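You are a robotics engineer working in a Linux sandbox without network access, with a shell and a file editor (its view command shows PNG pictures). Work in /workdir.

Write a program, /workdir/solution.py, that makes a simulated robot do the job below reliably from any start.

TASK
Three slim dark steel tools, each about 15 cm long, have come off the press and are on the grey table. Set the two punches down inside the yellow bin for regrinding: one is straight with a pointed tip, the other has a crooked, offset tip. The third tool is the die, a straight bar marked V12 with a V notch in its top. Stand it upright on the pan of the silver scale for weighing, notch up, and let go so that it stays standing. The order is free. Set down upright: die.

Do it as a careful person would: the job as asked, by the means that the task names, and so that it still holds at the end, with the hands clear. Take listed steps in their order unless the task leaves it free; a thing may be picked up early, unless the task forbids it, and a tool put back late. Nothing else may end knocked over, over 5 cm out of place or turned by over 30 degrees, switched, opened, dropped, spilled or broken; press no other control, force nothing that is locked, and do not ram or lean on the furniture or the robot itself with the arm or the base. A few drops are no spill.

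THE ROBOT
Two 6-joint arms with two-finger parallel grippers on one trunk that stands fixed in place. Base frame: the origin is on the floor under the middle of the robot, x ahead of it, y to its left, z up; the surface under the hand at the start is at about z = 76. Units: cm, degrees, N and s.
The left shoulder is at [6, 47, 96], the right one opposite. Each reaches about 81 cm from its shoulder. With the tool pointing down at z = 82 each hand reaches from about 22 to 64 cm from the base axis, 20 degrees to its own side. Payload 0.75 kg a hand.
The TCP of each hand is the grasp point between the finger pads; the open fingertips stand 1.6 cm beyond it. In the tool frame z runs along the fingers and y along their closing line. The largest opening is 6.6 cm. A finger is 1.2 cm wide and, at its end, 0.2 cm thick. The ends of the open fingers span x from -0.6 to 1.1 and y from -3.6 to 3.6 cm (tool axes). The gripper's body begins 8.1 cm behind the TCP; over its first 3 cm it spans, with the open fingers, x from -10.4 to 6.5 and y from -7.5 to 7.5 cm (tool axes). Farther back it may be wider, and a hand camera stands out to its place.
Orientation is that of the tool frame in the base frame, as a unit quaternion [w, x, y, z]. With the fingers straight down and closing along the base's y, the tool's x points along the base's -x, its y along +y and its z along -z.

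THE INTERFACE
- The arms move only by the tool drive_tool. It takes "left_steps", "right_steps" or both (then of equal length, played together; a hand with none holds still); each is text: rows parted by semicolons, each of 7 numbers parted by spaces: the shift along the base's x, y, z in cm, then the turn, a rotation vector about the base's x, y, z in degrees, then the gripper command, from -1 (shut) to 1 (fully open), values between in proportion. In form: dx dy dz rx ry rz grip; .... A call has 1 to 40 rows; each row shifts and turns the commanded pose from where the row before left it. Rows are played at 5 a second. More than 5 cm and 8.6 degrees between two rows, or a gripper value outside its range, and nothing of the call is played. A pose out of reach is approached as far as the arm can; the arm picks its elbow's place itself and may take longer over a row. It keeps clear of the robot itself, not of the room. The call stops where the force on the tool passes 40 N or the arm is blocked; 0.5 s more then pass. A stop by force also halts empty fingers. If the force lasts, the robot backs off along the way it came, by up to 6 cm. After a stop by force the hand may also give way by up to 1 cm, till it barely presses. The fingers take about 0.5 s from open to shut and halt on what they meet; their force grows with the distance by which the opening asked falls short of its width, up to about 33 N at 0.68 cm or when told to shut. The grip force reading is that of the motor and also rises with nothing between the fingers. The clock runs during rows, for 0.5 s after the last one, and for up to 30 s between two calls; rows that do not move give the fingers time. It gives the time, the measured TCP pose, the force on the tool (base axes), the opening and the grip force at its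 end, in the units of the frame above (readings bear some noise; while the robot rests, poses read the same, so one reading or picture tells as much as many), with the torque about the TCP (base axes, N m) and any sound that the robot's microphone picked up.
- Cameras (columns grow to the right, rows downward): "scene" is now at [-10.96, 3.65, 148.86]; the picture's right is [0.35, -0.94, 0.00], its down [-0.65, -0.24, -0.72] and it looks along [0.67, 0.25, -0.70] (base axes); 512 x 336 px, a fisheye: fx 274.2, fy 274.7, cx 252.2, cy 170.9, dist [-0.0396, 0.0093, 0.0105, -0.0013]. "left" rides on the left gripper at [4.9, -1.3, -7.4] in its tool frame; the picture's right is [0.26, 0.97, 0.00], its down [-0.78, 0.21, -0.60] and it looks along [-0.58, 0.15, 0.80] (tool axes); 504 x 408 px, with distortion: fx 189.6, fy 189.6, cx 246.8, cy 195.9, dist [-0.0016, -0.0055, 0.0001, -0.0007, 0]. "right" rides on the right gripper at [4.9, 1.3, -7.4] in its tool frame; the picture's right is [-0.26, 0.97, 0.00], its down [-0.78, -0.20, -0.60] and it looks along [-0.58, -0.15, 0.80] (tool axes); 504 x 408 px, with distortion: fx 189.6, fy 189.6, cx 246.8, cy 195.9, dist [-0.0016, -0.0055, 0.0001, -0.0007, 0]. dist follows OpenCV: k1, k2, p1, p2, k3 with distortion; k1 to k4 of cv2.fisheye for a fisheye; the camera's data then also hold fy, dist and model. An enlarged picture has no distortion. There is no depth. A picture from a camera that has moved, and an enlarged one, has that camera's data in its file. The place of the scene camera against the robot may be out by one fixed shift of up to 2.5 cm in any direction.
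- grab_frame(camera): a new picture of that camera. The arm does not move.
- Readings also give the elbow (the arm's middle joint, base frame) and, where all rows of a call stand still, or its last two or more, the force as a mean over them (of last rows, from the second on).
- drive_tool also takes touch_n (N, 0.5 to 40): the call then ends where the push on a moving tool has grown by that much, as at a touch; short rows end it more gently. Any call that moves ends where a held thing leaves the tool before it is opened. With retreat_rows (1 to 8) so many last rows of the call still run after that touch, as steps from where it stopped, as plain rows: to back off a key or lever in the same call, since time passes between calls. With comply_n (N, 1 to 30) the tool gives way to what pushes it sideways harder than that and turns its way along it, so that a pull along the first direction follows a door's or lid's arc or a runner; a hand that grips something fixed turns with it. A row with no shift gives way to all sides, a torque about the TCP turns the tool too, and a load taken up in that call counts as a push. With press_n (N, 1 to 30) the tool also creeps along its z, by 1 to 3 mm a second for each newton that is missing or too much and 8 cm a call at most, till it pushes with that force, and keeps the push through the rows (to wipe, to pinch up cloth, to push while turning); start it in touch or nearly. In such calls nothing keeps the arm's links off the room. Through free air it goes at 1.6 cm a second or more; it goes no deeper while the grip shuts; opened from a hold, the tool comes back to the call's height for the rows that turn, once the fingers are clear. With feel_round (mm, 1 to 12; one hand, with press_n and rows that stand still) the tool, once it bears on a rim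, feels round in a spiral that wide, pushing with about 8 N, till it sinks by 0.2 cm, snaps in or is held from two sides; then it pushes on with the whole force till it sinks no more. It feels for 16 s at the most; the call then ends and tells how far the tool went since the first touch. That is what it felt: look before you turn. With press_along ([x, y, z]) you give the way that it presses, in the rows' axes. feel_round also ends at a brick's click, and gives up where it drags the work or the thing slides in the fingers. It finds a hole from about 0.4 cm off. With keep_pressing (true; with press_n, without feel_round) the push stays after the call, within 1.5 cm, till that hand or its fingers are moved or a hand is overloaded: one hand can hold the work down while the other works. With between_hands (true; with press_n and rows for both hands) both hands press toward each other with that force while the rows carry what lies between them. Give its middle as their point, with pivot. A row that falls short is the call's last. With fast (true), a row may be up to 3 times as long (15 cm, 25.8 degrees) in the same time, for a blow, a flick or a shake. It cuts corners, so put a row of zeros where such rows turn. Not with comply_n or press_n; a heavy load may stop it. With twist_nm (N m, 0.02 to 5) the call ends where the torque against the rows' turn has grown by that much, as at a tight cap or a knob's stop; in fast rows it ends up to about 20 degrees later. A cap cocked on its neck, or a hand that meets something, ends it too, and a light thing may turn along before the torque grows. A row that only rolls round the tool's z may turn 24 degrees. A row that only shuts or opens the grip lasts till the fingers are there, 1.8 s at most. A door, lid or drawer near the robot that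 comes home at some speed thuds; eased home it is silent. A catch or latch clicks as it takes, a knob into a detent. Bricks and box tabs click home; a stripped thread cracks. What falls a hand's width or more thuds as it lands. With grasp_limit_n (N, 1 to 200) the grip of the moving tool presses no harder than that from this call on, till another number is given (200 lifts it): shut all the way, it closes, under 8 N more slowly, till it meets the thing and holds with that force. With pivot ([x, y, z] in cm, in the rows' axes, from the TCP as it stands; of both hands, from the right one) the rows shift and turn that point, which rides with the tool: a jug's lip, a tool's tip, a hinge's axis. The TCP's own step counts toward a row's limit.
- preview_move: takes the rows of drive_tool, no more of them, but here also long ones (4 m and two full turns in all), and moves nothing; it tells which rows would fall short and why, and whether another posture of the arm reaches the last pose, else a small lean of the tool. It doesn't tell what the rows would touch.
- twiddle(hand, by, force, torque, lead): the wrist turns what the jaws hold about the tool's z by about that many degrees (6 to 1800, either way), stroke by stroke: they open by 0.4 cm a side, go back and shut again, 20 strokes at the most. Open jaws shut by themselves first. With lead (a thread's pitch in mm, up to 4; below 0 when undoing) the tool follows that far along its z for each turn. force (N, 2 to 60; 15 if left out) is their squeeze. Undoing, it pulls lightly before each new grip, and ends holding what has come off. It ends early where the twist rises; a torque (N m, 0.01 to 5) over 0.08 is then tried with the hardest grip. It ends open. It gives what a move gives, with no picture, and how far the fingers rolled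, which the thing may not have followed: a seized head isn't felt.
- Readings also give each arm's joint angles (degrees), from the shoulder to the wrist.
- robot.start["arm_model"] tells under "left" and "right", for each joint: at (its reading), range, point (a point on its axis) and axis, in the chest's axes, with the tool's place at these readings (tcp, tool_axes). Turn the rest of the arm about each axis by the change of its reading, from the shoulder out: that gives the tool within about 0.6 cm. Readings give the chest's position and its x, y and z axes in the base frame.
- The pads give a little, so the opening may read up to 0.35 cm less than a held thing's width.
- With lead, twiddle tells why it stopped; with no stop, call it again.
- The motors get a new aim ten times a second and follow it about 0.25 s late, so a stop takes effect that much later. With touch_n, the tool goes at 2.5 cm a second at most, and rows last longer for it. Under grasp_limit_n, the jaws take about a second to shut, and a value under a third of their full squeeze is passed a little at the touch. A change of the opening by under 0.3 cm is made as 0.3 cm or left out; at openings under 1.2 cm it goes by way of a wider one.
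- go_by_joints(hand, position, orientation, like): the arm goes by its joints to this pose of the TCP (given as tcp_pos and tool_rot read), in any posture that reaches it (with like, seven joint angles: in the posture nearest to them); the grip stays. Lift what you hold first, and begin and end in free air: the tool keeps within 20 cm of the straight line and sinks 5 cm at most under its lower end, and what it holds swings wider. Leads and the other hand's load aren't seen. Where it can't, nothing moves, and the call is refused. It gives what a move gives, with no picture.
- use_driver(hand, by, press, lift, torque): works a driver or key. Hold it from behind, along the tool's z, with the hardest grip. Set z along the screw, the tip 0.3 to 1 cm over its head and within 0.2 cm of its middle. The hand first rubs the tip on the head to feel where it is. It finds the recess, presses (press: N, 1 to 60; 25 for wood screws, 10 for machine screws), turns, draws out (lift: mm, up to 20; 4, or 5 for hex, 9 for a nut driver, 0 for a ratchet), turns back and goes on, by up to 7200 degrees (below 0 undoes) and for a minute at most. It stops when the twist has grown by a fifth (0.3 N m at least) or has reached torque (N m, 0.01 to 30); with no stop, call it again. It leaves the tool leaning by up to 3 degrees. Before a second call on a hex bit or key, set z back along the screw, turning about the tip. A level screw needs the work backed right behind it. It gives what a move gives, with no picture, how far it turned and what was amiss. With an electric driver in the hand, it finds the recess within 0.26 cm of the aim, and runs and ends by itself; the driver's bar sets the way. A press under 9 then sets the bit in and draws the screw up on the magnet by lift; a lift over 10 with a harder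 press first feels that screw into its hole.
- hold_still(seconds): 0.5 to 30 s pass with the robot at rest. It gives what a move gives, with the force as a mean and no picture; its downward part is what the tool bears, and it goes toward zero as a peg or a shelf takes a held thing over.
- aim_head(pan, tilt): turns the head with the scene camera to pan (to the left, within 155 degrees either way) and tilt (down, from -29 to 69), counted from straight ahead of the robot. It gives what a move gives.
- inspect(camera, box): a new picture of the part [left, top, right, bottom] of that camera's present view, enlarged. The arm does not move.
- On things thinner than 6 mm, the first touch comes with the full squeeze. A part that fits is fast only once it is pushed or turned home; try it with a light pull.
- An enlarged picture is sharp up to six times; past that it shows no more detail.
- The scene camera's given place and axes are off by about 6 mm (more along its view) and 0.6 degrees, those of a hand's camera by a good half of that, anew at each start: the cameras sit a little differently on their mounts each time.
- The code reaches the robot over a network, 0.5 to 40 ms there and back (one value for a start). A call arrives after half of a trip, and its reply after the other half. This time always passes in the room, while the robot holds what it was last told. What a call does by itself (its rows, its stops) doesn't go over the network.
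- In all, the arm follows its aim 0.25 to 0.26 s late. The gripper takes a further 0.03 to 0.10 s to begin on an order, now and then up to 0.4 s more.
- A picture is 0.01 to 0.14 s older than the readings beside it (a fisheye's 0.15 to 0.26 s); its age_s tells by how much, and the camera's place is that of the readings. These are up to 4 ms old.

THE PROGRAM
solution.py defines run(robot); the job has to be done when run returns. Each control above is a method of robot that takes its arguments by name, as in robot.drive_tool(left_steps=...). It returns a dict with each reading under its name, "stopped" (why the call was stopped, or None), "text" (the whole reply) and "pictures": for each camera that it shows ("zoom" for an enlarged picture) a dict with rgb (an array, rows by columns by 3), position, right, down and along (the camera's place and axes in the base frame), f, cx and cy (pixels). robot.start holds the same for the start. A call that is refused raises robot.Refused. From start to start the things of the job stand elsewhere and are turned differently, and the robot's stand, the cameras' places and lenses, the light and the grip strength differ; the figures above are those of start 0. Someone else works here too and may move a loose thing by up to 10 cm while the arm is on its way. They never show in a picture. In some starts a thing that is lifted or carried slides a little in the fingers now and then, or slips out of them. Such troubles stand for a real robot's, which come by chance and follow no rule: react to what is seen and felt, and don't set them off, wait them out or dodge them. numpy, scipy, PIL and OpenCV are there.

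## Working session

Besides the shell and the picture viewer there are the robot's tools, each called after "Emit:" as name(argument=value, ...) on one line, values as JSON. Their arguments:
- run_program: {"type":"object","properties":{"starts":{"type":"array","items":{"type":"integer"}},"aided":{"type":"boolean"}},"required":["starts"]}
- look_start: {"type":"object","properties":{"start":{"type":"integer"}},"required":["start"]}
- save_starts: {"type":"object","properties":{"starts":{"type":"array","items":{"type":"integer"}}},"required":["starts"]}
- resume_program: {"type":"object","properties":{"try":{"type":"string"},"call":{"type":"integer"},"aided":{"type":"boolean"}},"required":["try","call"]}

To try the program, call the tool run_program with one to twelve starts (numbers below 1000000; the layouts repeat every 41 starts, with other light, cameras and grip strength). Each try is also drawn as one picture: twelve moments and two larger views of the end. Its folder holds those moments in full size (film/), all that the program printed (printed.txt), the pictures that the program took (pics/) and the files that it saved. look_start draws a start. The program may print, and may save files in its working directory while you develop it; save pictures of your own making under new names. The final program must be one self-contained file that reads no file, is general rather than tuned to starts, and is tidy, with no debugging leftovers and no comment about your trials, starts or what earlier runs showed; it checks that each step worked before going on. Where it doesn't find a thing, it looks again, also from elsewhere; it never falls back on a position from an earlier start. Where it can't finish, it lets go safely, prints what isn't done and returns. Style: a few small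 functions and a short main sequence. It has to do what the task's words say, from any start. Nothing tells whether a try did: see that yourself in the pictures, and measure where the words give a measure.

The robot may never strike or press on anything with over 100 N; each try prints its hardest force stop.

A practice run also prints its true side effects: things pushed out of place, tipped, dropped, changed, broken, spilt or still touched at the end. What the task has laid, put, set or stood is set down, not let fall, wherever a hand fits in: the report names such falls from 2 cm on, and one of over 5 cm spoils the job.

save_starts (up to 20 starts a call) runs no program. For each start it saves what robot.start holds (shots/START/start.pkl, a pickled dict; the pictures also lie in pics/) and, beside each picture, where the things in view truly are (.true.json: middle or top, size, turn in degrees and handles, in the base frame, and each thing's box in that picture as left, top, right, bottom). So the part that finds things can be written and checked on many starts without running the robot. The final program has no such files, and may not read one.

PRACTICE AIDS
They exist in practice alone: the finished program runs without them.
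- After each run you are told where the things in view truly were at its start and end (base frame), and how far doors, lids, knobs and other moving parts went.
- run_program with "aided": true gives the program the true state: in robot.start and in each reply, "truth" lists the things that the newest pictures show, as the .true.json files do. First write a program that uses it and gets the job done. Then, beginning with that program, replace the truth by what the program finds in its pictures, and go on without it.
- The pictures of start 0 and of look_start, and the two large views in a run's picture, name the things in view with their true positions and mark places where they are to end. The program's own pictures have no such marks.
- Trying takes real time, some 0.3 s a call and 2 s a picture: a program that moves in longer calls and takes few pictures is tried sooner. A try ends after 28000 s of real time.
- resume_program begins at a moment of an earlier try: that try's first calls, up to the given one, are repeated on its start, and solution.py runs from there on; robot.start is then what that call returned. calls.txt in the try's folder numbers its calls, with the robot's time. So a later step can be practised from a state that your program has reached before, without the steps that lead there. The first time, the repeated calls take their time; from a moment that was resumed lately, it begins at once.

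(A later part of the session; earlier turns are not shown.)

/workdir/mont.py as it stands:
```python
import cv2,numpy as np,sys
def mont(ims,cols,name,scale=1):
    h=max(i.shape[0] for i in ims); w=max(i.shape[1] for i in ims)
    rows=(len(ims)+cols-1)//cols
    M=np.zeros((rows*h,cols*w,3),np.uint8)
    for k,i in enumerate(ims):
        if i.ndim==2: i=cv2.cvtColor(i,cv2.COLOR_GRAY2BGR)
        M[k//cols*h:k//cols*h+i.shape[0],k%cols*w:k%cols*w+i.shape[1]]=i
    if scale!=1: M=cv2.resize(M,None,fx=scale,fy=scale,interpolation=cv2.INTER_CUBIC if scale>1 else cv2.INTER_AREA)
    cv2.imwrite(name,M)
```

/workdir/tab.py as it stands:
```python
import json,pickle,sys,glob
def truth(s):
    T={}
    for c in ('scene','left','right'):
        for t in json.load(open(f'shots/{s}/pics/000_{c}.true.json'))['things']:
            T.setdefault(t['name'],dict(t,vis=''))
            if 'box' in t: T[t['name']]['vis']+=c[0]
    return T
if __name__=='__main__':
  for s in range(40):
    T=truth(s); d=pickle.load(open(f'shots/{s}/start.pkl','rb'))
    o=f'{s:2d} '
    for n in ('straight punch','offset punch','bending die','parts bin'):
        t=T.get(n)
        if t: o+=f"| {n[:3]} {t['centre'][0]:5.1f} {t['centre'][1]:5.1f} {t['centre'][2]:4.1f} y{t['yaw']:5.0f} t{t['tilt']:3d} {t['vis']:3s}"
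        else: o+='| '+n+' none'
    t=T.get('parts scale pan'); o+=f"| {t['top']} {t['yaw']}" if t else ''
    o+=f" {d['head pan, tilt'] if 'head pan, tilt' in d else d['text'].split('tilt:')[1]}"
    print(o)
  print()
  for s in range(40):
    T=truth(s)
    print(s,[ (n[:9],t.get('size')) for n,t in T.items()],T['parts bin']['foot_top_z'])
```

```bash
cd /workdir && cat src/p6_plans.py
```

```text
# ---------------------------------------------------------------- choosing poses

LYING_OPENING, RELEASE_OPENING = 5.4, 3.6


def blocks(cell, but=None):
    """What stands on the table, as (frame, x range, y range, top)."""
    (x, y), rim, scale = BIN_HALF, TABLE + BIN_HEIGHT, pose(cell.scale.pose[:3, 3])
    walls = [((-x, x), (y - .4, y), rim), ((-x, x), (-y, .4 - y), rim), ((-x, 1 - x), (-y, y), rim),
             ((x - .4, x), (y - 1.2, y), rim), ((x - .4, x), (-y, 1.2 - y), rim), ((x - .4, x), (-y, y), TABLE + BIN_FRONT)]
    found = [(cell.bin.pose, *wall) for wall in walls]
    control_panel, height_gauge = ((-13, 12), (-50, -15), TABLE + 11), ((-2, 14), (20, 34), TABLE + 20)
    found += [(scale, *control_panel), (scale, *height_gauge)]
    if cell.die is not but and cell.die.stands:
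        found += [(pose(cell.die.pose[:3, 3]), (-2.5, 2.5), (-2.5, 2.5), cell.die.pose[2, 3] + 7.5)]
    return found


def clearance(points, obstacles):
    """For each set of points, the least distance to the obstacles."""
    gaps = []
    for frame, xs, ys, top in obstacles:
        x, y, _ = np.moveaxis(apply(inverse(frame), points), -1, 0)
        outside = np.maximum(xs[0] - x, x - xs[1]), np.maximum(ys[0] - y, y - ys[1]), points[..., 2] - top
        gaps.append(np.sqrt(sum(np.maximum(side, 0) ** 2 for side in outside).min(-1)))
    return np.min(gaps, 0)


def hand_points(arm, width):
    """Points on the hand's skin, about a centimetre apart."""
    points = []
    for part in arm.hand_parts(width):
        for a, b in part[ConvexHull(part).simplices[:, [[0, 1], [1, 2], [2, 0]]].reshape(-1, 2)]:
            points += list(np.linspace(a, b, int(norm(b - a) / 1.2) + 2))
    points = np.array([point for point in points if point[2] > -15])
    return points[np.unique(np.round(points), axis=0, return_index=True)[1]]


def backed_off(tools, thing, distance):
    """The way to a standing thing is along the fingers, to a lying one from above."""
    return tools @ pose([0, 0, -distance]) if thing.stands else pose(distance * UP) @ tools


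def grasp_cost(cell, arm, thing, tools, opening):
    """Strain and crowding of each grasp, and of the way to it."""
    cost, points = 0, hand_points(arm, opening)
    for back in (0, 5):
        moved = backed_off(tools, thing, back)
        cost = cost + arm.strain(moved) + 8 * excess(1.5, clearance(apply(moved, points), blocks(cell, thing)))
    return cost


def lying_grasps(thing, pitches):
    """Grasps across a lying tool at each of its holds, the fingers pointing toward its longer part by `pitches`."""
    tools = []
    for hold in thing.holds:
        spot, heading = apply(thing.pose, hold), bearing(-hold[0] * thing.pose[:3, 0])
        level = apply(thing.pose, thing.shape.corners[abs(thing.shape.corners[:, 0] - hold[0]) < 4.5])[:, 2].min()
        for pitch in pitches:
            for spin in (0, 180):
                tool = tool_pose(spot, heading, pitch) @ pose(turn=[0, 0, spin]) @ pose(-PAD)
                tools.append(stepped(tool, excess(level + 0.1, apply(tool, FINGER)[:, 2].min()) * UP))
    return np.array(tools)


def standing_grasps(die):
    """Grasps near the top of the standing die, from each side; those on the broad faces come first."""
    spot, broad = apply(die.pose, die.holds[0]), bearing(die.pose[:3, 1])
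    return np.array([tool_pose(spot, broad + side, pitch) for side in (0, 180, 90, 270) for pitch in (35, 40, 45)])


def plan_standing(cell, arm, held):
    """The cost and the tool pose that stand the die on the pan, for a hand that holds it so."""
    shifts = box((-3, -1.5, 0), (-1.5, 0, 1.5), (0,))
    stands = np.array([stand for shift in shifts for stand in spun(pose(cell.pan + shift) @ UPRIGHT)])
    tools = stands @ inverse(held)
    costs = arm.strain(tools) + 0.1 * norm(stands[:, :2, 3] - cell.pan[:2]) + 0.02 * norm(arm.wrist(tools))
    return costs.min(), tools[costs.argmin()]


def plan_bin_view(cell, arm):
    """The tool pose from which the hand's camera sees all the bin's floor, clear of the fingers."""
    tools = np.array([tool_pose([0, 0, 0], heading, pitch) for heading in range(0, 360, 10) for pitch in (-20, -10, 0)])
    cameras = tools @ arm.mount
    tools[:, :3, 3] = cell.bin.pose[:3, 3] + 32 * UP - cameras[:, :3, 3]
    return tools[np.argmin(arm.strain(tools) + cameras[:, 2, 2])]


def plan_laying(cell, arm, punch, held, near=None, freedom=1.0):
    """The cost and the tool pose that lay the punch lowest in the bin, one end on its floor, with the hand clear.

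    The third result is the tool pose at which that end first touches; from there on the punch turns in the fingers.
    """
    hand, walls, random = hand_points(arm, RELEASE_OPENING), blocks(cell), np.random.default_rng(0)
    covered = apply(cell.bin.pose, cell.covered[::6])
    sinks, long_end = np.sign(held[0, 3]), -np.sign(inverse(held)[0, 3])

    def judge(choices):
        x, y, heading, pitch, roll, eased, gap = choices.T
        tools = tool_pose(np.c_[x, y, 0 * x], heading, pitch, roll)
        laid = tools @ swung(held, sinks * abs(eased))
        corners = apply(laid, punch.shape.corners)
        rise = TABLE + BIN_FLOOR + abs(gap) - corners[..., 2].min(1)
        tools[:, 2, 3] = rise
        low, high = apply(laid, [(7.7 * long_end, 0, 0), (-7.7 * long_end, 0, 0)]).swapaxes(0, 1)
        toppled = low + 15.4 * unit((high - low) * (1, 1, 0))
        across = abs(apply(inverse(cell.bin.pose), np.concatenate([corners, toppled[:, None]], 1))[..., :2])
        cost = laid[:, 2, 3] + rise - TABLE + 2 * abs(gap) + 0.01 * abs(eased) + 0.02 * abs(roll) + arm.strain(tools)
        cost += 5 * excess(across, BIN_HALF - 2).max(1).sum(1) + 8 * excess(1.1, clearance(apply(tools, hand), walls))
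        cost += 3 * excess(TABLE + 2.5, rise)
        cost += 0.5 * excess(3, norm(corners[:, :, None, :2] - covered[:, :2]).min((1, 2), initial=3))
        return cost, tools

    spread = np.r_[freedom * np.array([3, 3, 15, 12, 10]), 10, 1]
    if near is None:
        headings = bearing(cell.bin.pose[:3, 0]) + np.array([0, 180])
        seeds = [np.r_[cell.bin.pose[:2, 3], heading, np.zeros(4)] for heading in headings]
    else:
        azimuth, _, _, spin, pitch, roll = arm.polar(near)
        seeds = [np.r_[near[:2, 3], azimuth + spin, pitch, roll, 0, 0]]
    outcomes = []
    for seed in seeds:
        choices = seed + spread * random.standard_normal((300, 7))
        for shrink in np.geomspace(0.7, 0.05, 12):
            best = choices[np.argsort(judge(choices)[0])[:10]]
            choices = np.r_[best, best.repeat(12, 0) + shrink * spread * random.standard_normal((120, 7))]
        cost, tools = judge(best[:1])
        outcomes.append((cost[0], tools[0], sinks * abs(best[0, 5])))
    cost, tool, eased = min(outcomes, key=lambda outcome: outcome[0])
    laid, hanging = (apply(tool @ swung(held, angle), punch.shape.corners) for angle in (eased, 0))
    return cost, tool, stepped(tool, (laid - hanging)[hanging[:, 2].argmin()])
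```

```bash
cd /workdir && cat src/p7_job.py
```

```text
# ---------------------------------------------------------------- the job

ATTEMPTS = 8
SAFE_LEAN = 2.2


def pick(cell, arm, thing, tool, opening):
    """Closes in on the thing in two stages, looking at it before each, then grips and lifts it."""
    grasp = inverse(thing.pose) @ tool
    cell.other(arm).park()
    arm.grip(opening)
    arm.travel(arm.within_reach(backed_off(tool, thing, 12)))
    for back, limit in ((4.5, 3.0), (0 if thing.stands else 1.8, 1.5)):
        before = thing.pose
        if not cell.look_at(thing, arm):
            raise Trouble(f'the {thing.name} is not where it was')
        change = step_between(before, thing.pose)
        if norm(change[:3]) > limit or norm(change[3:]) > 15:
            raise Trouble(f'the {thing.name} has been moved')
        target = backed_off(thing.pose @ grasp, thing, back)
        if not arm.follow([backed_off(target, thing, 0.3)], back / 8 + 0.5):
            raise Trouble(f'the hand was stopped on its way to the {thing.name}')
        arm.settle(target, 0.3 + back / 10)
    if not thing.stands:
        arm.feel_down(target[2, 3] - back - 0.7)
    arm.grip(0)
    if not 1 < arm.width < 4.5:
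        raise Trouble(f'the fingers missed the {thing.name}')
    arm.load, arm.taken_at = thing, arm.pose
    arm.follow([stepped(arm.pose, 5.5 * UP)], 0.7)
    return arm


def let_go(arm, opening, way_out):
    """Opens the fingers and draws back. Where the thing has come to rest is left to the next look."""
    arm.load.pose = None
    arm.grip(opening)
    arm.follow([way_out], 1.0)


def above(arm, tool):
    return arm.within_reach(pose([*tool[:2, 3], TRAVEL_HEIGHT], turn_of(tool)))


def take_punch(cell, punch):
    """Picks the punch up with the arm and the grasp that can lay it lowest in the bin."""
    tools = lying_grasps(punch, (20, 28, 35))
    options = [(cost, arm, tool) for arm in cell.arms
               for cost, tool in zip(grasp_cost(cell, arm, punch, tools, LYING_OPENING), tools)]
    best = np.inf, None, None
    for cost, arm, tool in sorted(options, key=lambda option: option[0]):
        if cost + 4 < best[0]:
            total = cost + plan_laying(cell, arm, punch, inverse(tool) @ punch.pose)[0]
            best = min(best, (total, arm, tool), key=lambda option: option[0])
    return pick(cell, best[1], punch, best[2], LYING_OPENING)


def lay_in_bin(cell, arm):
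    """Lowers the punch till its long end lies on the bin's floor, and on as far as the hand fits; then lets go."""
    punch = arm.load
    _, tool, _ = plan_laying(cell, arm, punch, arm.held)
    arm.travel(above(arm, tool))
    cell.look_at_load(arm)
    _, tool, touch = plan_laying(cell, arm, punch, arm.held, near=tool, freedom=0.8)
    arm.travel(stepped(touch, 3.5 * UP))
    arm.settle(stepped(touch, 3 * UP), 0.5)
    cell.look_at_load(arm)
    _, tool, touch = plan_laying(cell, arm, punch, arm.held, near=tool, freedom=0.25)
    arm.follow([touch, tool], 0.4)
    arm.settle(tool, 0.4)
    cell.look_at_load(arm)
    corners = apply(inverse(cell.bin.pose), punch.corners)
    if corners[:, 2].min() > BIN_FLOOR + 1.9 or (abs(corners[:, :2]) > BIN_HALF + 0.5).any():
        raise Trouble(f'the {punch.name} is not down in the bin')
    let_go(arm, RELEASE_OPENING, stepped(arm.pose, 4 * UP))
    arm.travel(above(arm, arm.pose))


def punch_in_bin(cell, punch):
    """Looks down into the bin; tells if it holds more steel than before."""
    before = len(cell.covered)
    cell.right.park()
    cell.left.grip(WIDE_OPEN)
    cell.left.travel(cell.left.within_reach(plan_bin_view(cell, cell.left)))
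    cell.look_in_bin(cell.left)
    return (len(cell.covered) - before) * 0.25 > 8


def take_die(cell, die):
    """Picks the die up so that the right hand can stand it on the pan."""
    arm = cell.right
    tools = standing_grasps(die) if die.stands else lying_grasps(die, (15, 25, 35))
    costs = grasp_cost(cell, arm, die, tools, WIDE_OPEN) + 0.7 * abs(tools[:, :3, 1] @ die.pose[:3, 1])
    costs += [plan_standing(cell, arm, inverse(tool) @ die.pose)[0] for tool in tools]
    return pick(cell, arm, die, tools[costs.argmin()], WIDE_OPEN)


def carry_to_pan(cell, arm, helper):
    """Holds the die over the pan, and brings the free hand's camera to where it sees both from the side."""
    target = stepped(plan_standing(cell, arm, arm.held)[1], 5 * UP)
    arm.travel(target, target[2, 3])
    toward = unit((cell.pan - helper.shoulder) * (1, 1, 0))
    helper.grip(WIDE_OPEN)
    helper.travel(tool_pose(cell.pan - 25 * toward + 24 * UP, bearing(toward), 40))
    cell.orient(helper)


def stand_on_pan(cell, arm):
    """Lowers the die step by step, righting it by sight, and lets go once it stands plumb on its foot."""
    die, helper = arm.load, cell.other(arm)
    carry_to_pan(cell, arm, helper)
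    for _ in range(12):
        if cell.look_at_load(arm, helper) < 0.7 * SEEN:
            raise Trouble('the die is not seen in the fingers')
        gap, lean = die.corners[:, 2].min() - cell.pan[2], np.degrees(np.arccos(min(die.pose[2, 0], 1)))
        if lean > 12 or abs(die.middle - cell.pan)[:2].max() > 5.5:
            carry_to_pan(cell, arm, helper)
        elif gap < 0.3 and lean < SAFE_LEAN:
            arm.follow([stepped(arm.pose, -max(gap + 0.1, 0) * UP)], 0.2)
            return let_go(arm, WIDE_OPEN, arm.pose @ pose([0, 0, -11]))
        elif gap < 0.3:
            arm.follow([stepped(arm.pose, 5.5 * UP)], 0.5)
        else:
            # Turning about the wrist spares shoulder and elbow, whose friction swallows any small step back.
            wrist = arm.wrist(arm.pose) + arm.shoulder
            turn = pose(wrist, unit(np.cross(die.pose[:3, 0], UP)) * lean) @ pose(-wrist)
            wanted = gap - min(3, gap / 2 + 0.6) if lean < SAFE_LEAN else max(gap - 3, min(gap, 1.2))
            sink = apply(turn, die.corners)[:, 2].min() - cell.pan[2] - wanted
            arm.follow([stepped(turn @ arm.pose, -0.4 * sink * UP), stepped(turn @ arm.pose, -sink * UP)], 0.3)
    raise Trouble('the die does not come plumb')


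def die_on_pan(cell, die):
    """Tells if the scene camera shows the die standing on the pan."""
    back_away(cell)
    cell.track(cell.scale)
    found = cell.search_for(die, [cell.pan_place()])
    return found and die.stands and abs(die.middle - cell.pan)[:2].max() < 7


def back_away(cell):
    for arm in (cell.right, cell.left):
        if arm.opening < WIDE_OPEN:
            arm.grip(max(arm.opening, RELEASE_OPENING))
        arm.park()


def put_back(arm):
    """Sets the held thing down where it was taken."""
    arm.travel(stepped(arm.taken_at, 4 * UP))
    arm.follow([stepped(arm.taken_at, -UP)], 0.2, touch_n=12)
    let_go(arm, WIDE_OPEN, arm.pose @ pose([0, 0, -11]))


def see_through(cell, thing, take, put, is_done):
    """Takes and puts the thing till a look shows it in its place; one that is lost is sought again."""
    for _ in range(ATTEMPTS):
        try:
            if thing.pose is None:
                if is_done(cell, thing):
                    return True
                back_away(cell)
                cell.survey(thing)
                if thing.pose is None:
                    cell.scout(thing)
            holders = [arm for arm in cell.arms if arm.load is thing]
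            put(cell, holders[0] if holders else take(cell, thing))
        except Trouble as trouble:
            print(trouble)
    for arm in cell.arms:
        if arm.load:
            put_back(arm)
    return is_done(cell, thing)


def look_round(cell):
    """Finds bin and scale, sets the cameras right by them, and finds the tools."""
    for arm in cell.arms:
        arm.travel(tool_pose([28, 24 * arm.sign, TABLE + 30], -45 * arm.sign))
    cell.survey(*cell.landmarks)
    for landmark in cell.landmarks:
        if landmark.pose is None:
            cell.scout(landmark)
    cell.orient(*cell.arms)
    cell.survey(cell.die, *cell.punches)


def run(robot):
    cell = Cell(robot)
    open_tasks = [cell.die, *cell.punches]
    try:
        look_round(cell)
        see_through(cell, cell.die, take_die, stand_on_pan, die_on_pan)
        for punch in cell.punches:
            if see_through(cell, punch, take_punch, lay_in_bin, punch_in_bin):
                open_tasks.remove(punch)
        if die_on_pan(cell, cell.die):
            open_tasks.remove(cell.die)
    except Trouble as trouble:
        print(trouble)
    for thing in open_tasks:
        print(f'Not done: the {thing.name} is not seen in its place.')
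```

```bash
cd /workdir && cat devwrap.py && cat rep.py && cat t12.py && cat t9.py && ls && ls tries | tail -40
```

```text
import pickle as _pickle, time as _time, traceback as _tb, os as _os
_D={'looks':[],'truth':{},'n':0,'k':0,'t':0}
_out=open('dbg.txt','w')
def _p(*a): print('[%3d %5.1f]'%(_D['n'],_D['t']),*a,file=_out,flush=True)
_print=print
_N={'bin':'parts bin','die':'bending die','scale':'parts scale pan'}
class _Log:
    def __init__(s,robot): s._r=robot; s._L=[('start',{},robot.start)]; s.start=robot.start; s.Refused=robot.Refused
    def __getattr__(s,name):
        f=getattr(s._r,name)
        def call(**k):
            o=f(**k); _D['n']+=1; _D['t']=o.get('time_s',_D['t'])
            for t in o.get('truth') or []: _D['truth'][t['name']]=t
            c=dict(o); c['pictures']={n:dict(p,rgb=cv2.imencode('.png',p['rgb'])[1]) for n,p in (o.get('pictures') or {}).items()}
            s._L.append((name,k,c))
            if name=='drive_tool':
                h='left' if 'left_steps' in k else 'right'; rows=np.array([r.split() for r in k[h+'_steps'].split(';')],float)
                _p('   ',h[0],len(rows),'d',np.round(rows[:,:6].sum(0),1),'at',np.round(o[h+'_tcp_pos'],1),'q',np.round(o[h+'_joint angles'])[[3,4,5,6]],'F',np.round(o[h+'_ft_force']),'w',o[h+'_grip_width'],o[h+'_grip_force'],('STOP '+o['stopped'][:90]) if o['stopped'] else '',[l for l in o['text'].split('\n') if 'sound' in l or 'heard' in l] or '')
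            return o
        return call
def _show(sights,tag):
    ims={}
    for view,t in sights:
        if t.pose is None: continue
        key=(round(view.f,2),tuple(np.round(view.mount[:3,2],4)),id(view.carrier))
        if key not in ims:
            im=np.clip(view.rgb[...,::-1]*1.7,0,255).astype(np.uint8); im[view.hidden>0,2]=80; ims[key]=im
        P,N,off,cl=edge_offsets(view,t,4.)
        for q,o,c in zip(view.pixels(P),off,cl): cv2.circle(ims[key],tuple(np.int32(q*16)),16,(0,255,0) if c>.4 and abs(o)<1.5 else (0,0,255),-1,cv2.LINE_AA,4)
    M=np.zeros((512,512*len(ims),3),np.uint8)
    for i,im in enumerate(ims.values()): M[:im.shape[0],512*i:512*i+im.shape[1]]=im
    if ims: cv2.imwrite('o%03d_%s.jpg'%(_D['n'],tag),M,[1,88])
def _desc(t):
    if t.pose is None: return t.name+' none'
    T=_D['truth'].get(_N.get(t.name,t.name),{}); c=T.get('centre') or T.get('top')
    s='%s at %s az %.0f lean %.1f low %.2f'%(t.name,np.round(t.pose[:3,3],1),bearing(t.pose[:3,1 if t.stands else 0]),np.degrees(np.arccos(min(1,abs(t.pose[2,0])))),t.corners[:,2].min())
    if t.stands: s+=' ax %s'%np.round(np.degrees(t.pose[:2,0]),1)
    return s+' | TRUE %s yaw %s tilt %s low %s'%(c,T.get('yaw'),T.get('tilt'),(T.get('foot_top_z') or [0])[0])
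_fit,_best=fit,best_fit
def fit(sights,reach,bodies=None):
    _fit(sights,reach,bodies); _D['sights']=sights
def best_fit(thing,trials,reach,cameras=()):
    _D['score']=_best(thing,trials,reach,cameras); _D['trials']=trials; return _D['score']
def _wrap(name):
    f=getattr(Cell,name)
    def g(self,*a):
        if name.startswith('look') : _D['looks'].append(dict(name=name,args=[getattr(x,'side',None) or x.name for x in a],first=_D['n']+1,head=self.head.pose,things={t.name:(t.pose,t.doubt) for t in (*self.landmarks,self.die,*self.punches)},arms={x.side:({k:v for k,v in x.reply.items() if k!='pictures'},x.error,x.bias,x.load and x.load.name,x.opening) for x in self.arms}))
        t0=_time.process_time(); r=f(self,*a)
        if name.startswith('look'): _D['looks'][-1].update(last=_D['n'],truth=dict(_D['truth']))
        pass; arms=[x for x in a if isinstance(x,Arm)]; things=[x for x in a if isinstance(x,Thing)] or [arms[0].load if name=='look_at_load' else self.bin]
        S=_D['sights']; t=things[0]
        if name=='orient':
            _p('  orient',' '.join('%.2f'%match([s]) for s in S),'head',np.round(step_between(self.head_as_read,self.head.pose),1),*[np.round(step_between(x.read,x.pose),1) for x in arms])
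            if len(arms)==2 and not arms[0].load and not arms[1].load: _show(S,name)
            return r
        if name=='search_for':
            _p(name,r,'%.2f'%_D['score'],_desc(t),'%.1fs'%(_time.process_time()-t0)); return r
        if name=='look_in_bin':
            _p(name,r); v=self.hand_view(self.bin,arms[0]); im=np.clip(v.rgb[...,::-1]*1.4,0,255).astype(np.uint8)
            for q in v.pixels(apply(self.bin.pose,self.covered)): cv2.circle(im,tuple(np.int32(q)),0,(0,0,255),-1)
            cv2.imwrite('o%03d_%s.jpg'%(_D['n'],name),im); return r
        _p(name,r if not isinstance(r,float) else '%.2f'%r,'%.2f'%_D['score'],[round(float(match([s])),2) for s in S if s[1] is t and t.pose is not None],_desc(t),*[np.round(step_between(x.read,x.pose),1) for x in arms],'%.1fs'%(_time.process_time()-t0))
        _show([s for s in S if s[1] is t]+[s for s in S if s[0].carrier is not self.head and s[1] is not t],name)
        return r
    setattr(Cell,name,g)
for _n in ('orient','search_for','look_at','look_at_load','look_in_bin'): _wrap(_n)
def _trace(name):
    f=globals()[name]
    def g(*a,**k):
        _p('>>',name,*[getattr(x,'side',None) or getattr(x,'name','') for x in a])
        try: return f(*a,**k)
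        except Trouble as e: _p('!! TROUBLE',e); raise
    globals()[name]=g
for _n in ('pick','lay_in_bin','stand_on_pan','carry_to_pan','let_go','put_back','punch_in_bin','die_on_pan','relay','stand_up'):
    if _n in globals(): _trace(_n)
_run=run
def run(robot):
    L=_Log(robot)
    np.set_printoptions(precision=2,suppress=True,linewidth=170)
    try: _run(L)
    finally: _p('cpu',_time.process_time()); _pickle.dump(L._L,open('log.pkl','wb')); _pickle.dump(_D['looks'],open('looks.pkl','wb'))
from dev import *
def dec(o): return dict(o,pictures={n:dict(p,rgb=cv2.imdecode(p['rgb'],1) if p['rgb'].ndim<3 else p['rgb']) for n,p in o['pictures'].items()})
class Stub:
    """serves recorded pictures between calls first..last, nearest box first"""
    def __init__(s,L): s.L=L; s.start=L[0][2]; s.span=(1,len(L))
    def aim_head(s,**k): pass
    def grab_frame(s,**k): return dec([o for n,_,o in s.L if n=='grab_frame'][0])
    def inspect(s,camera,box):
        c=[(np.abs(np.subtract(k['box'],box)).sum(),i) for i,(n,k,o) in enumerate(s.L) if n=='inspect' and k['camera']==camera and s.span[0]<=i<=s.span[1]]
        if not c: c=[(-i,i) for i,(n,k,o) in enumerate(s.L) if n=='inspect' and k['camera']==camera and i<=s.span[1]]
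        return dec(s.L[min(c)[1]][2])
def truth_at(L,n):
    T={}
    for _,_,o in L[:n+1]:
        for t in o.get('truth') or []: T[t['name']]=t
    return T
def at_call(L,n,last):
    c=Cell(Stub(L)); c.robot.span=(n+1,last)
    for a in c.arms: a.reply=L[n][2]
    return c
def restore(L,k):
    c=Cell(Stub(L)); c.robot.span=(k['first'],k['last']); c.head.pose=k['head']
    N={t.name:t for t in (*c.landmarks,c.die,*c.punches)}
    for n,(p,d) in k['things'].items(): N[n].pose=N[n].expected=p; N[n].doubt=d
    for a in c.arms:
        a.reply,a.error,a.bias,l,a.opening=k['arms'][a.side]; a.load=N[l] if l else None; N[a.side]=a
    return c,[N[x] for x in k['args']]
def looks(run): return pickle.load(open(f'/workdir/runs/{run}/looks.pkl','rb'))
from rep import *
import sys
for run in sys.argv[1:]:
    L=load(run); c=at_call(L,4,12); T=truth_at(L,12)
    pics=[c.zoom(place + box((-19, 19), (-19, 19), (0, 6))) for place in TILES]; s=run[4:]
    for t,name in ((c.bin,'parts bin'),(c.scale,'parts scale pan'),(c.die,'bending die'),(c.punches[0],'straight punch'),(c.punches[1],'offset punch')):
        tp=true_pose(T[name])[1]; cand=[]; t.pose=None
        for p,place in zip(pics,TILES):
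            v=c.scene_view(t,p); starts=[x for st in t.stances for x in spun(pose(place)@st)]
            cand+=[(sc,g,v) for sc,g in search(v,t.shape,starts,13,1. if t in c.landmarks else .6)]
        res=[]
        for sc,g,v in sorted(cand,key=lambda x:-x[0])[:12]:
            h=c.head.pose; m=best_fit(t,[(g,[v])],10,[c.head] if t is c.bin else []); res.append((norm((t.pose-tp)[:2,3])<4 and abs(t.pose[2,0]-tp[2,0])<.1,sc,m,t.pose,c.head.pose)); c.head.pose=h
        good=[r for r in res if r[0]]; bad=[r for r in res if not r[0]]
        b=max(good,key=lambda r:r[2]); t.pose,c.head.pose=b[3:]
        s+=' | %.2f %.2f (%.2f %.2f)'%(b[1],b[2],max([r[1] for r in bad],default=0),max([r[2] for r in bad],default=0))
    print(s,flush=True)
from dev import *
from tab import truth
import sys
class R:
    def __init__(s,n): s.start=pickle.load(open(f'shots/{n}/start.pkl','rb'))
    def aim_head(s,**k): pass
    def grab_frame(s,**k): return s.start
def cell_of(n):
    c=Cell(R(n)); T=truth(n)
    for t,name in ((c.bin,'parts bin'),(c.die,'bending die'),(c.punches[0],'straight punch'),(c.punches[1],'offset punch')): t.pose=true_pose(T[name])[1]
    o=c.punches[1].pose[:3,3]; c.scale.pose=pose([o[0]+31.5,o[1]-1,76])
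    return c
if __name__=='__main__':
  for n in map(int,sys.argv[1:]):
    c=cell_of(n); t0=time.time()
    s=f'{n:2d} '
    c.die.pose=pose(c.scale.pose[:3,3]+(0,0,1.8))@UPRIGHT
    p=c.punches[1]
    for arm in c.arms:
        G=lying_grasps(p,(20,28,35)); gc=grasp_cost(c,arm,p,G,5.4); res=[]
        for i in np.argsort(gc)[:3 if arm.sign>0 else 6]:
            held=inverse(G[i])@p.pose; cost,tool,touch=plan_laying(c,arm,p,held); res.append((cost+gc[i],i,tool,touch,touch@held))
        cost,i,tool,touch,laid=min(res,key=lambda r:r[0])
        s+=f' | g{i:2d} {gc[i]:4.1f} c{cost:4.1f} z {tool[2,3]-76:4.1f} d{norm(arm.wrist(tool)):.1f} '+' '.join('%4.0f'%v for v in arm.polar(tool)[3:])
    print(s,flush=True)
dev.py
devwrap.py
e1.py
e2.py
e3.py
exp_common.py
lib0.py
mk.sh
mont.py
ortho.py
pics
rep.py
runs
shots
solution.py
src
start0
t1.py
t10.py
t11.py
t12.py
t2.py
t3.py
t4.py
t5.py
t6.py
t7.py
t8.py
t9.py
t_overlay.py
tab.py
v
```

```bash
cd /workdir && ls runs && cat dev.py && cat tab.py && ls runs/013_start2 | head -100
```

```text
002_start1
004_start0
005_start0
006_start0
007_start9
008_start1
008_start12
008_start16
008_start17
008_start18
008_start19
008_start21
008_start22
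008_start28
008_start30
008_start4
008_start7
009_start4
010_start0
010_start1
010_start14
010_start9
011_start1
012_start9
013_start0
013_start14
013_start17
013_start2
013_start5
013_start9
import glob,pickle,json,time
for _f in sorted(glob.glob('/workdir/src/p*.py')): exec(compile(open(_f).read(),_f,'exec'))
from mont import mont
np.set_printoptions(precision=2,suppress=True,linewidth=170)
def load(run): return pickle.load(open(glob.glob(f'/workdir/runs/{run}/log.pkl' if '_' in str(run) else f'/workdir/runs/{run}*/log.pkl')[0],'rb'))
def read_pose(o,h):
    q=o[h+'_tool_rot']; return pose(o[h+'_tcp_pos'],Rotation.from_quat([*q[1:],q[0]]))
def undist(p):
    if p.get('dist') is None: return p
    K=np.array([[p['f'],0,p['cx']],[0,p['fy'],p['cy']],[0,0,1]])
    return dict(p,rgb=cv2.undistort(p['rgb'],K,np.array(p['dist'],float)))
def show(view,things,gain=1.6,s=1):
    im=np.clip(view.rgb[...,::-1]*gain,0,255).astype(np.uint8); im[view.hidden>0,2]=90
    im=cv2.resize(im,None,fx=s,fy=s,interpolation=cv2.INTER_CUBIC)
    for t in things:
        P,N,off,cl=edge_offsets(view,t,4.)
        for q,o,c in zip((view.pixels(P)+.5)*s-.5,off,cl):
            cv2.circle(im,tuple(np.int32(q*16)),14,(0,255,0) if c>.4 and abs(o)<1.5 else (0,0,255),-1,cv2.LINE_AA,4)
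    return im
def true_pose(t):
    n=t['name']; c=t.get('centre')
    if n=='straight punch': return STRAIGHT,pose([*c[:2],76.75],[0,0,90])
    if n=='offset punch': return OFFSET,pose([*c[:2],76.75],[0,0,-90])
    if n=='bending die': return DIE,pose(c,[0,0,t['yaw']])@pose(turn=[0,-90,0])
    if n=='parts bin': return BIN,pose([*c[:2],76],[0,0,t['yaw']-90])
    if n=='parts scale pan': return SCALE,pose([t['top'][0]-1.8,t['top'][1],76])
import json,pickle,sys,glob
def truth(s):
    T={}
    for c in ('scene','left','right'):
        for t in json.load(open(f'shots/{s}/pics/000_{c}.true.json'))['things']:
            T.setdefault(t['name'],dict(t,vis=''))
            if 'box' in t: T[t['name']]['vis']+=c[0]
    return T
if __name__=='__main__':
  for s in range(40):
    T=truth(s); d=pickle.load(open(f'shots/{s}/start.pkl','rb'))
    o=f'{s:2d} '
    for n in ('straight punch','offset punch','bending die','parts bin'):
        t=T.get(n)
        if t: o+=f"| {n[:3]} {t['centre'][0]:5.1f} {t['centre'][1]:5.1f} {t['centre'][2]:4.1f} y{t['yaw']:5.0f} t{t['tilt']:3d} {t['vis']:3s}"
        else: o+='| '+n+' none'
    t=T.get('parts scale pan'); o+=f"| {t['top']} {t['yaw']}" if t else ''
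    o+=f" {d['head pan, tilt'] if 'head pan, tilt' in d else d['text'].split('tilt:')[1]}"
    print(o)
  print()
  for s in range(40):
    T=truth(s)
    print(s,[ (n[:9],t.get('size')) for n,t in T.items()],T['parts bin']['foot_top_z'])
calls.txt
dbg.txt
film
film.png
log.pkl
looks.pkl
o016_orient.jpg
o032_look_at.jpg
o051_look_at.jpg
o057_look_at.jpg
o076_look_at_load.jpg
o089_look_at_load.jpg
o102_look_at_load.jpg
o115_look_at_load.jpg
o129_look_at_load.jpg
o142_look_at_load.jpg
o149_look_at_load.jpg
o219_look_at.jpg
o224_look_at.jpg
o235_look_in_bin.jpg
o251_look_at.jpg
o256_look_at.jpg
o267_look_at.jpg
o273_look_at.jpg
o283_look_at.jpg
o289_look_at.jpg
o299_look_at.jpg
o305_look_at.jpg
o316_look_at_load.jpg
o323_look_at_load.jpg
o330_look_at_load.jpg
o339_look_in_bin.jpg
o345_look_at.jpg
o350_look_at.jpg
o358_look_at.jpg
o362_look_at.jpg
o373_look_at_load.jpg
o380_look_at_load.jpg
o386_look_at_load.jpg
o396_look_in_bin.jpg
pics
printed.txt
solution.py
```

```bash
cd /workdir && grep -v '  orient' runs/013_start2/dbg.txt | grep -v '^\[.*\]     [lr] ' | cut -c1-260
```

```text
[ 12   8.8] search_for True 0.76 bin at [32.1  8.4 76. ] az 164 lean 90.0 low 76.00 | TRUE [32.6, 8.6, 82.2] yaw -106.0 tilt 0 low 76.0 1.9s
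[ 12   8.8] search_for True 0.58 scale at [ 65.4 -44.2  76. ] az -89 lean 90.0 low 77.30 | TRUE [64.8, -15.0, 77.8] yaw -90.0 tilt None low 0 1.8s
[ 25   8.8] search_for True 0.78 die at [ 39.7 -19.   83.5] az -39 lean 0.0 low 76.00 ax [-0. -0.] | TRUE [39.7, -20.4, 83.5] yaw -133.0 tilt 0 low 76.0 7.3s
[ 25   8.8] search_for True 0.78 straight punch at [35.5 32.5 76.8] az 91 lean 90.0 low 76.00 | TRUE [36.0, 31.0, 76.7] yaw -90.0 tilt 90 low 76.0 3.3s
[ 25   8.8] search_for True 0.73 offset punch at [ 31.5 -12.8  76.7] az -89 lean 90.0 low 76.00 | TRUE [31.5, -14.0, 76.7] yaw -171.0 tilt 90 low 76.0 4.7s
[ 25   8.8] >> pick  right die  
[ 32  42.2] look_at False 0.32 [] die none [-0.2 -0.1  0.  -0.  -0.2  0.2] 1.1s
[ 32  42.2] !! TROUBLE the die is not where it was
[ 32  42.2] >> die_on_pan  die
[ 36  50.5] search_for False 0.52 die none 0.7s
[ 45  50.5] search_for True 0.79 die at [ 39.7 -19.2  83.5] az 140 lean 0.0 low 76.00 ax [-0. -0.] | TRUE [39.7, -20.4, 83.5] yaw -133.0 tilt 0 low 76.0 6.5s
[ 45  50.5] >> pick  right die  
[ 51  66.7] look_at True 0.75 [0.8] die at [ 38.9 -19.5  83.5] az 138 lean 0.0 low 76.00 ax [-0. -0.] | TRUE [39.7, -20.4, 83.5] yaw -133.0 tilt 0 low 76.0 [ 0.3  0.3  1.   2.3  1.9 -4.5] 1.5s
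[ 57  71.6] look_at True 0.57 [0.67] die at [ 38.9 -19.8  83.5] az 135 lean 0.0 low 76.00 ax [-0. -0.] | TRUE [39.7, -20.4, 83.5] yaw -133.0 tilt 0 low 76.0 [ 0.2  0.2  0.   2.5  3.  -5.8] 1.3s
[ 61  79.2] >> stand_on_pan  right
[ 61  79.2] >> carry_to_pan  right left
[ 76 100.2] look_at_load 0.40 0.34 [0.52, 0.29, 0.28] die at [ 64.4 -44.2  90.6] az -19 lean 29.9 low 83.79 | TRUE [62.4, -43.5, 90.3] yaw 70.0 tilt 31 low 82.9 [-0.5  0.1 -0.5  4.6 -0.9 -4.8] [ 0.4 -0.2 -0.3  1.6 -1.8 -2.7] 1.9s
[ 76 100.2] >> carry_to_pan  right left
[ 89 108.7] look_at_load 0.30 0.27 [0.48, 0.24, 0.2] die at [ 65.  -44.3  92. ] az 31 lean 10.9 low 84.49 ax [10.3  3.4] | TRUE [62.9, -47.1, 90.9] yaw 115.0 tilt 17 low 83.1 [-0.4  0.3 -0.4  5.4  2.7 -1.6] [ 0.3 -0.4 -0.5  1.4 -1.8 -3.3] 1.8s
[ 89 108.7] !! TROUBLE the die is not seen in the fingers
[ 89 108.7] >> stand_on_pan  right
[ 89 108.7] >> carry_to_pan  right left
[102 114.8] look_at_load 0.33 0.33 [0.47, 0.31, 0.19] die at [ 64. -44.  93.] az 34 lean 11.6 low 85.53 ax [10.2  5.3] | TRUE [63.1, -46.7, 91.0] yaw 123.0 tilt 12 low 83.2 [-0.1 -0.1 -0.1  5.2  3.  -0.2] [ 0.2  0.2 -0.6  0.4 -1.  -4.3] 1.8s
[102 114.8] !! TROUBLE the die is not seen in the fingers
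[102 114.8] >> stand_on_pan  right
[102 114.8] >> carry_to_pan  right left
[115 127.9] look_at_load 0.35 0.35 [0.59, 0.11, 0.3] die at [ 66.9 -40.1  93.2] az -144 lean 59.3 low 88.61 | TRUE [62.8, -46.5, 91.0] yaw 123.0 tilt 12 low 83.2 [ 0.  -0.  -0.1  4.1  3.2  0.8] [ 0.3 -0.  -0.1  0.5 -1.3 -4.3] 2.6s
[115 127.9] !! TROUBLE the die is not seen in the fingers
[115 127.9] >> stand_on_pan  right
[115 127.9] >> carry_to_pan  right left
[129 144.3] look_at_load 0.34 0.31 [0.5, 0.28, 0.15] die at [ 64.5 -44.2  86.8] az -171 lean 42.3 low 80.77 | TRUE [57.1, -47.7, 93.4] yaw 101.0 tilt 101 low 89.9 [ 0.2 -0.4 -0.5 -0.1 -0.  -3.5] [-0.4  0.3 -0.7  0.8 -4.2 -4. ] 2.4s
[129 144.3] !! TROUBLE the die is not seen in the fingers
[129 144.3] >> stand_on_pan  right
[129 144.3] >> carry_to_pan  right left
[142 157.6] look_at_load 0.42 0.36 [0.58, 0.28, 0.21] die at [ 62.5 -45.1  92.3] az -128 lean 6.5 low 84.80 ax [3.8 5.3] | TRUE [62.6, -40.5, 90.4] yaw -43.0 tilt 31 low 83.2 [-0.   0.1 -0.5  1.9  2.9 -3.9] [-0.2  0.2 -0.1  0.2 -6.1 -4.1] 2.3s
[149 164.3] look_at_load 0.34 0.37 [0.5, 0.27, 0.08] die at [ 65.1 -43.2  95. ] az -138 lean 3.8 low 87.45 ax [-3.3  1.8] | TRUE [63.8, -40.0, 90.4] yaw -43.0 tilt 31 low 83.4 [ 0.2 -0.3 -0.4  3.5  2.8 -4.3] [-0.2  0.2 -0.2  0.6 -6.1 -3.9] 2.3s
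[149 164.3] !! TROUBLE the die is not seen in the fingers
[149 164.3] >> stand_on_pan  right
[149 164.3] >> carry_to_pan  right left
[150 173.6] !! TROUBLE the die left the fingers
[150 173.6] !! TROUBLE the die left the fingers
[150 173.6] >> die_on_pan  die
[156 187.3] search_for True 0.56 die at [ 73.3 -45.4  78.6] az -89 lean 90.0 low 77.81 | TRUE [57.5, -36.3, 84.8] yaw 10.0 tilt 91 low 83.4 0.9s
[166 189.8] search_for False 0.51 die none 7.3s
[170 200.2] search_for False 0.28 die none 1.0s
[175 205.4] search_for False 0.51 die none 1.0s
[181 217.6] search_for False 0.41 die none 1.0s
[186 223.0] search_for False 0.39 die none 1.1s
[192 230.5] search_for False 0.45 die none 0.9s
[197 235.2] search_for False 0.44 die none 0.9s
[203 247.0] search_for False 0.40 die none 0.9s
[208 251.7] search_for False 0.43 die none 0.9s
[208 251.7] >> die_on_pan  die
[213 257.2] search_for False 0.51 die none 0.7s
[213 257.2] >> pick  left straight punch  
[219 265.4] look_at True 0.65 [0.69] straight punch at [36.2 31.  76.7] az 94 lean 90.0 low 76.00 | TRUE [36.0, 31.0, 76.7] yaw -90.0 tilt 90 low 76.0 [-0.7 -0.1 -1.   1.3 -7.5 -2. ] 1.2s
[224 268.6] look_at True 0.77 [0.77] straight punch at [36.4 30.9 76.7] az 93 lean 90.0 low 76.00 | TRUE [36.0, 31.0, 76.7] yaw -90.0 tilt 90 low 76.0 [-0.   0.  -0.6  2.1 -5.6 -3.2] 1.6s
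[228 279.8] >> lay_in_bin  left
[229 282.3] !! TROUBLE the straight punch left the fingers
[229 282.3] >> punch_in_bin  straight punch
[235 292.2] look_in_bin 0.0
[245 301.3] search_for True 0.74 straight punch at [38.9 33.3 76.8] az 99 lean 90.0 low 76.00 | TRUE [37.6, 32.8, 76.7] yaw 123.0 tilt 90 low 76.0 2.9s
[245 301.3] >> pick  left straight punch  
[251 310.8] look_at True 0.49 [0.63] straight punch at [37.3 32.7 76.8] az 105 lean 90.0 low 76.00 | TRUE [37.6, 32.8, 76.7] yaw 123.0 tilt 90 low 76.0 [ 0.  -0.6  0.4  5.8 -1.5 -0.2] 1.4s
[256 314.5] look_at True 0.49 [0.56] straight punch at [38.3 31.9 76.8] az 103 lean 90.0 low 76.00 | TRUE [37.6, 32.8, 76.7] yaw 123.0 tilt 90 low 76.0 [-0.1  0.3  1.2  7.4 -2.  -2.8] 1.4s
[261 323.2] !! TROUBLE the left hand does not get down
[261 323.2] >> pick  left straight punch  
[267 326.1] look_at True 0.57 [0.72] straight punch at [37.7 32.8 76.8] az 101 lean 90.0 low 76.00 | TRUE [37.6, 32.8, 76.7] yaw 123.0 tilt 90 low 76.0 [ 0.3 -0.1 -0.   5.8 -0.8 -2.8] 1.3s
[273 330.4] look_at True 0.54 [0.6] straight punch at [38.5 31.6 76.8] az 102 lean 90.0 low 76.01 | TRUE [37.6, 32.8, 76.7] yaw 123.0 tilt 90 low 76.0 [-0.2  0.1  1.   8.6 -2.8 -3.1] 1.3s
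[277 338.5] !! TROUBLE the left hand does not get down
[277 338.5] >> pick  left straight punch  
[283 341.5] look_at True 0.52 [0.62] straight punch at [37.9 33.  76.8] az 102 lean 90.0 low 76.01 | TRUE [37.6, 32.8, 76.7] yaw 123.0 tilt 90 low 76.0 [ 0.3 -0.5 -0.1  6.9 -3.9 -3.4] 1.5s
[289 345.9] look_at True 0.55 [0.56] straight punch at [38.1 31.8 76.8] az 102 lean 90.0 low 76.01 | TRUE [37.6, 32.8, 76.7] yaw 123.0 tilt 90 low 76.0 [-0.2  0.3  1.2  7.6 -2.9 -3.4] 1.2s
[293 354.2] !! TROUBLE the left hand does not get down
[293 354.2] >> pick  left straight punch  
[299 357.2] look_at True 0.54 [0.73] straight punch at [37.8 32.8 76.8] az 101 lean 90.0 low 76.01 | TRUE [37.6, 32.8, 76.7] yaw 123.0 tilt 90 low 76.0 [ 0.2 -0.2 -0.   6.4 -2.  -2.9] 1.2s
[305 361.3] look_at True 0.49 [0.6] straight punch at [38.1 32.1 76.8] az 102 lean 90.0 low 76.01 | TRUE [37.6, 32.8, 76.7] yaw 123.0 tilt 90 low 76.0 [-0.1  0.2  0.4  7.1 -1.  -3.7] 1.5s
[309 370.8] >> lay_in_bin  left
[316 382.6] look_at_load 0.77 0.62 [0.62, 0.75] straight punch at [34.5 10.5 98.6] az -18 lean 64.8 low 94.59 | TRUE [34.1, 9.7, 98.6] yaw 158.0 tilt 116 low 94.5 [ 0.4 -0.1 -0.6 -1.3 -2.1 -5.5] 1.6s
[323 389.1] look_at_load 0.47 0.43 [0.56, 0.33] straight punch at [30.9  9.9 84.4] az -12 lean 54.5 low 79.22 | TRUE [30.8, 9.0, 84.4] yaw 165.0 tilt 125 low 79.2 [ 0.1  0.  -0.4 -1.5 -3.2 -6.4] 1.2s
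[330 395.1] look_at_load 0.37 0.41 [0.38, 0.32] straight punch at [29.9 10.  78.8] az -3 lean 65.9 low 74.77 | TRUE [31.6, 9.0, 79.3] yaw 172.0 tilt 107 low 76.4 [-0.1  0.  -0.6 -4.2 -4.3 -6.4] 1.4s
[330 395.1] >> let_go left  
[333 401.3] >> punch_in_bin  straight punch
[339 410.7] look_in_bin 30.25
[339 410.7] >> pick  left offset punch  
[345 423.7] look_at True 0.73 [0.72] offset punch at [ 30.8 -13.   76.7] az -90 lean 90.0 low 76.00 | TRUE [31.5, -14.0, 76.7] yaw -171.0 tilt 90 low 76.0 [-0.   0.   0.4 -1.2 -0.8 -5.7] 1.0s
[350 427.0] look_at True 0.52 [0.68] offset punch at [25.4 -8.9 76.7] az -88 lean 90.0 low 76.00 | TRUE [25.2, -9.8, 76.7] yaw -171.0 tilt 90 low 76.0 [-0.  -0.  -0.4 -1.  -2.4 -4.5] 1.3s
[350 427.0] !! TROUBLE the offset punch has been moved
[350 427.0] >> pick  right offset punch  
[358 452.6] look_at True 0.41 [0.6] offset punch at [ 26.1 -10.1  76.7] az -86 lean 90.0 low 76.00 | TRUE [25.2, -9.8, 76.7] yaw -171.0 tilt 90 low 76.0 [-0.   0.   0.6  3.6 -2.9 -3.7] 0.9s
[362 455.4] look_at True 0.63 [0.72] offset punch at [ 24.6 -10.3  76.7] az -84 lean 90.0 low 76.00 | TRUE [25.2, -9.8, 76.7] yaw -171.0 tilt 90 low 76.0 [ 0.  -0.   0.2  3.6  1.1 -3.2] 1.0s
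[366 465.5] >> lay_in_bin  right
[373 475.2] look_at_load 0.77 0.53 [0.68, 0.65] offset punch at [31.2 11.9 96.7] az 3 lean 35.3 low 89.86 | TRUE [31.3, 11.2, 96.7] yaw -141.0 tilt 35 low 89.6 [ 0.1 -0.1 -0.6  3.9  6.7 -2.8] 1.4s
[380 481.2] look_at_load 0.44 0.48 [0.52, 0.18] offset punch at [27.5  9.1 85.8] az 21 lean 40.9 low 79.60 | TRUE [27.5, 8.4, 85.4] yaw -148.0 tilt 41 low 79.0 [-0.  -0.2 -0.3  1.3  5.4 -5.2] 1.1s
[386 486.3] look_at_load 0.43 0.42 [0.49, 0.25] offset punch at [28.7 11.  82. ] az 19 lean 58.8 low 77.30 | TRUE [29.0, 10.3, 81.9] yaw -139.0 tilt 52 low 76.3 [-0.  -0.1 -0.5  0.9  6.3 -4.3] 1.7s
[386 486.3] >> let_go right  
[389 492.3] >> punch_in_bin  offset punch
[396 509.3] look_in_bin 59.0
[396 509.3] >> die_on_pan  die
[401 518.3] search_for False 0.52 die none 0.9s
[401 518.3] cpu 121.383735033
```

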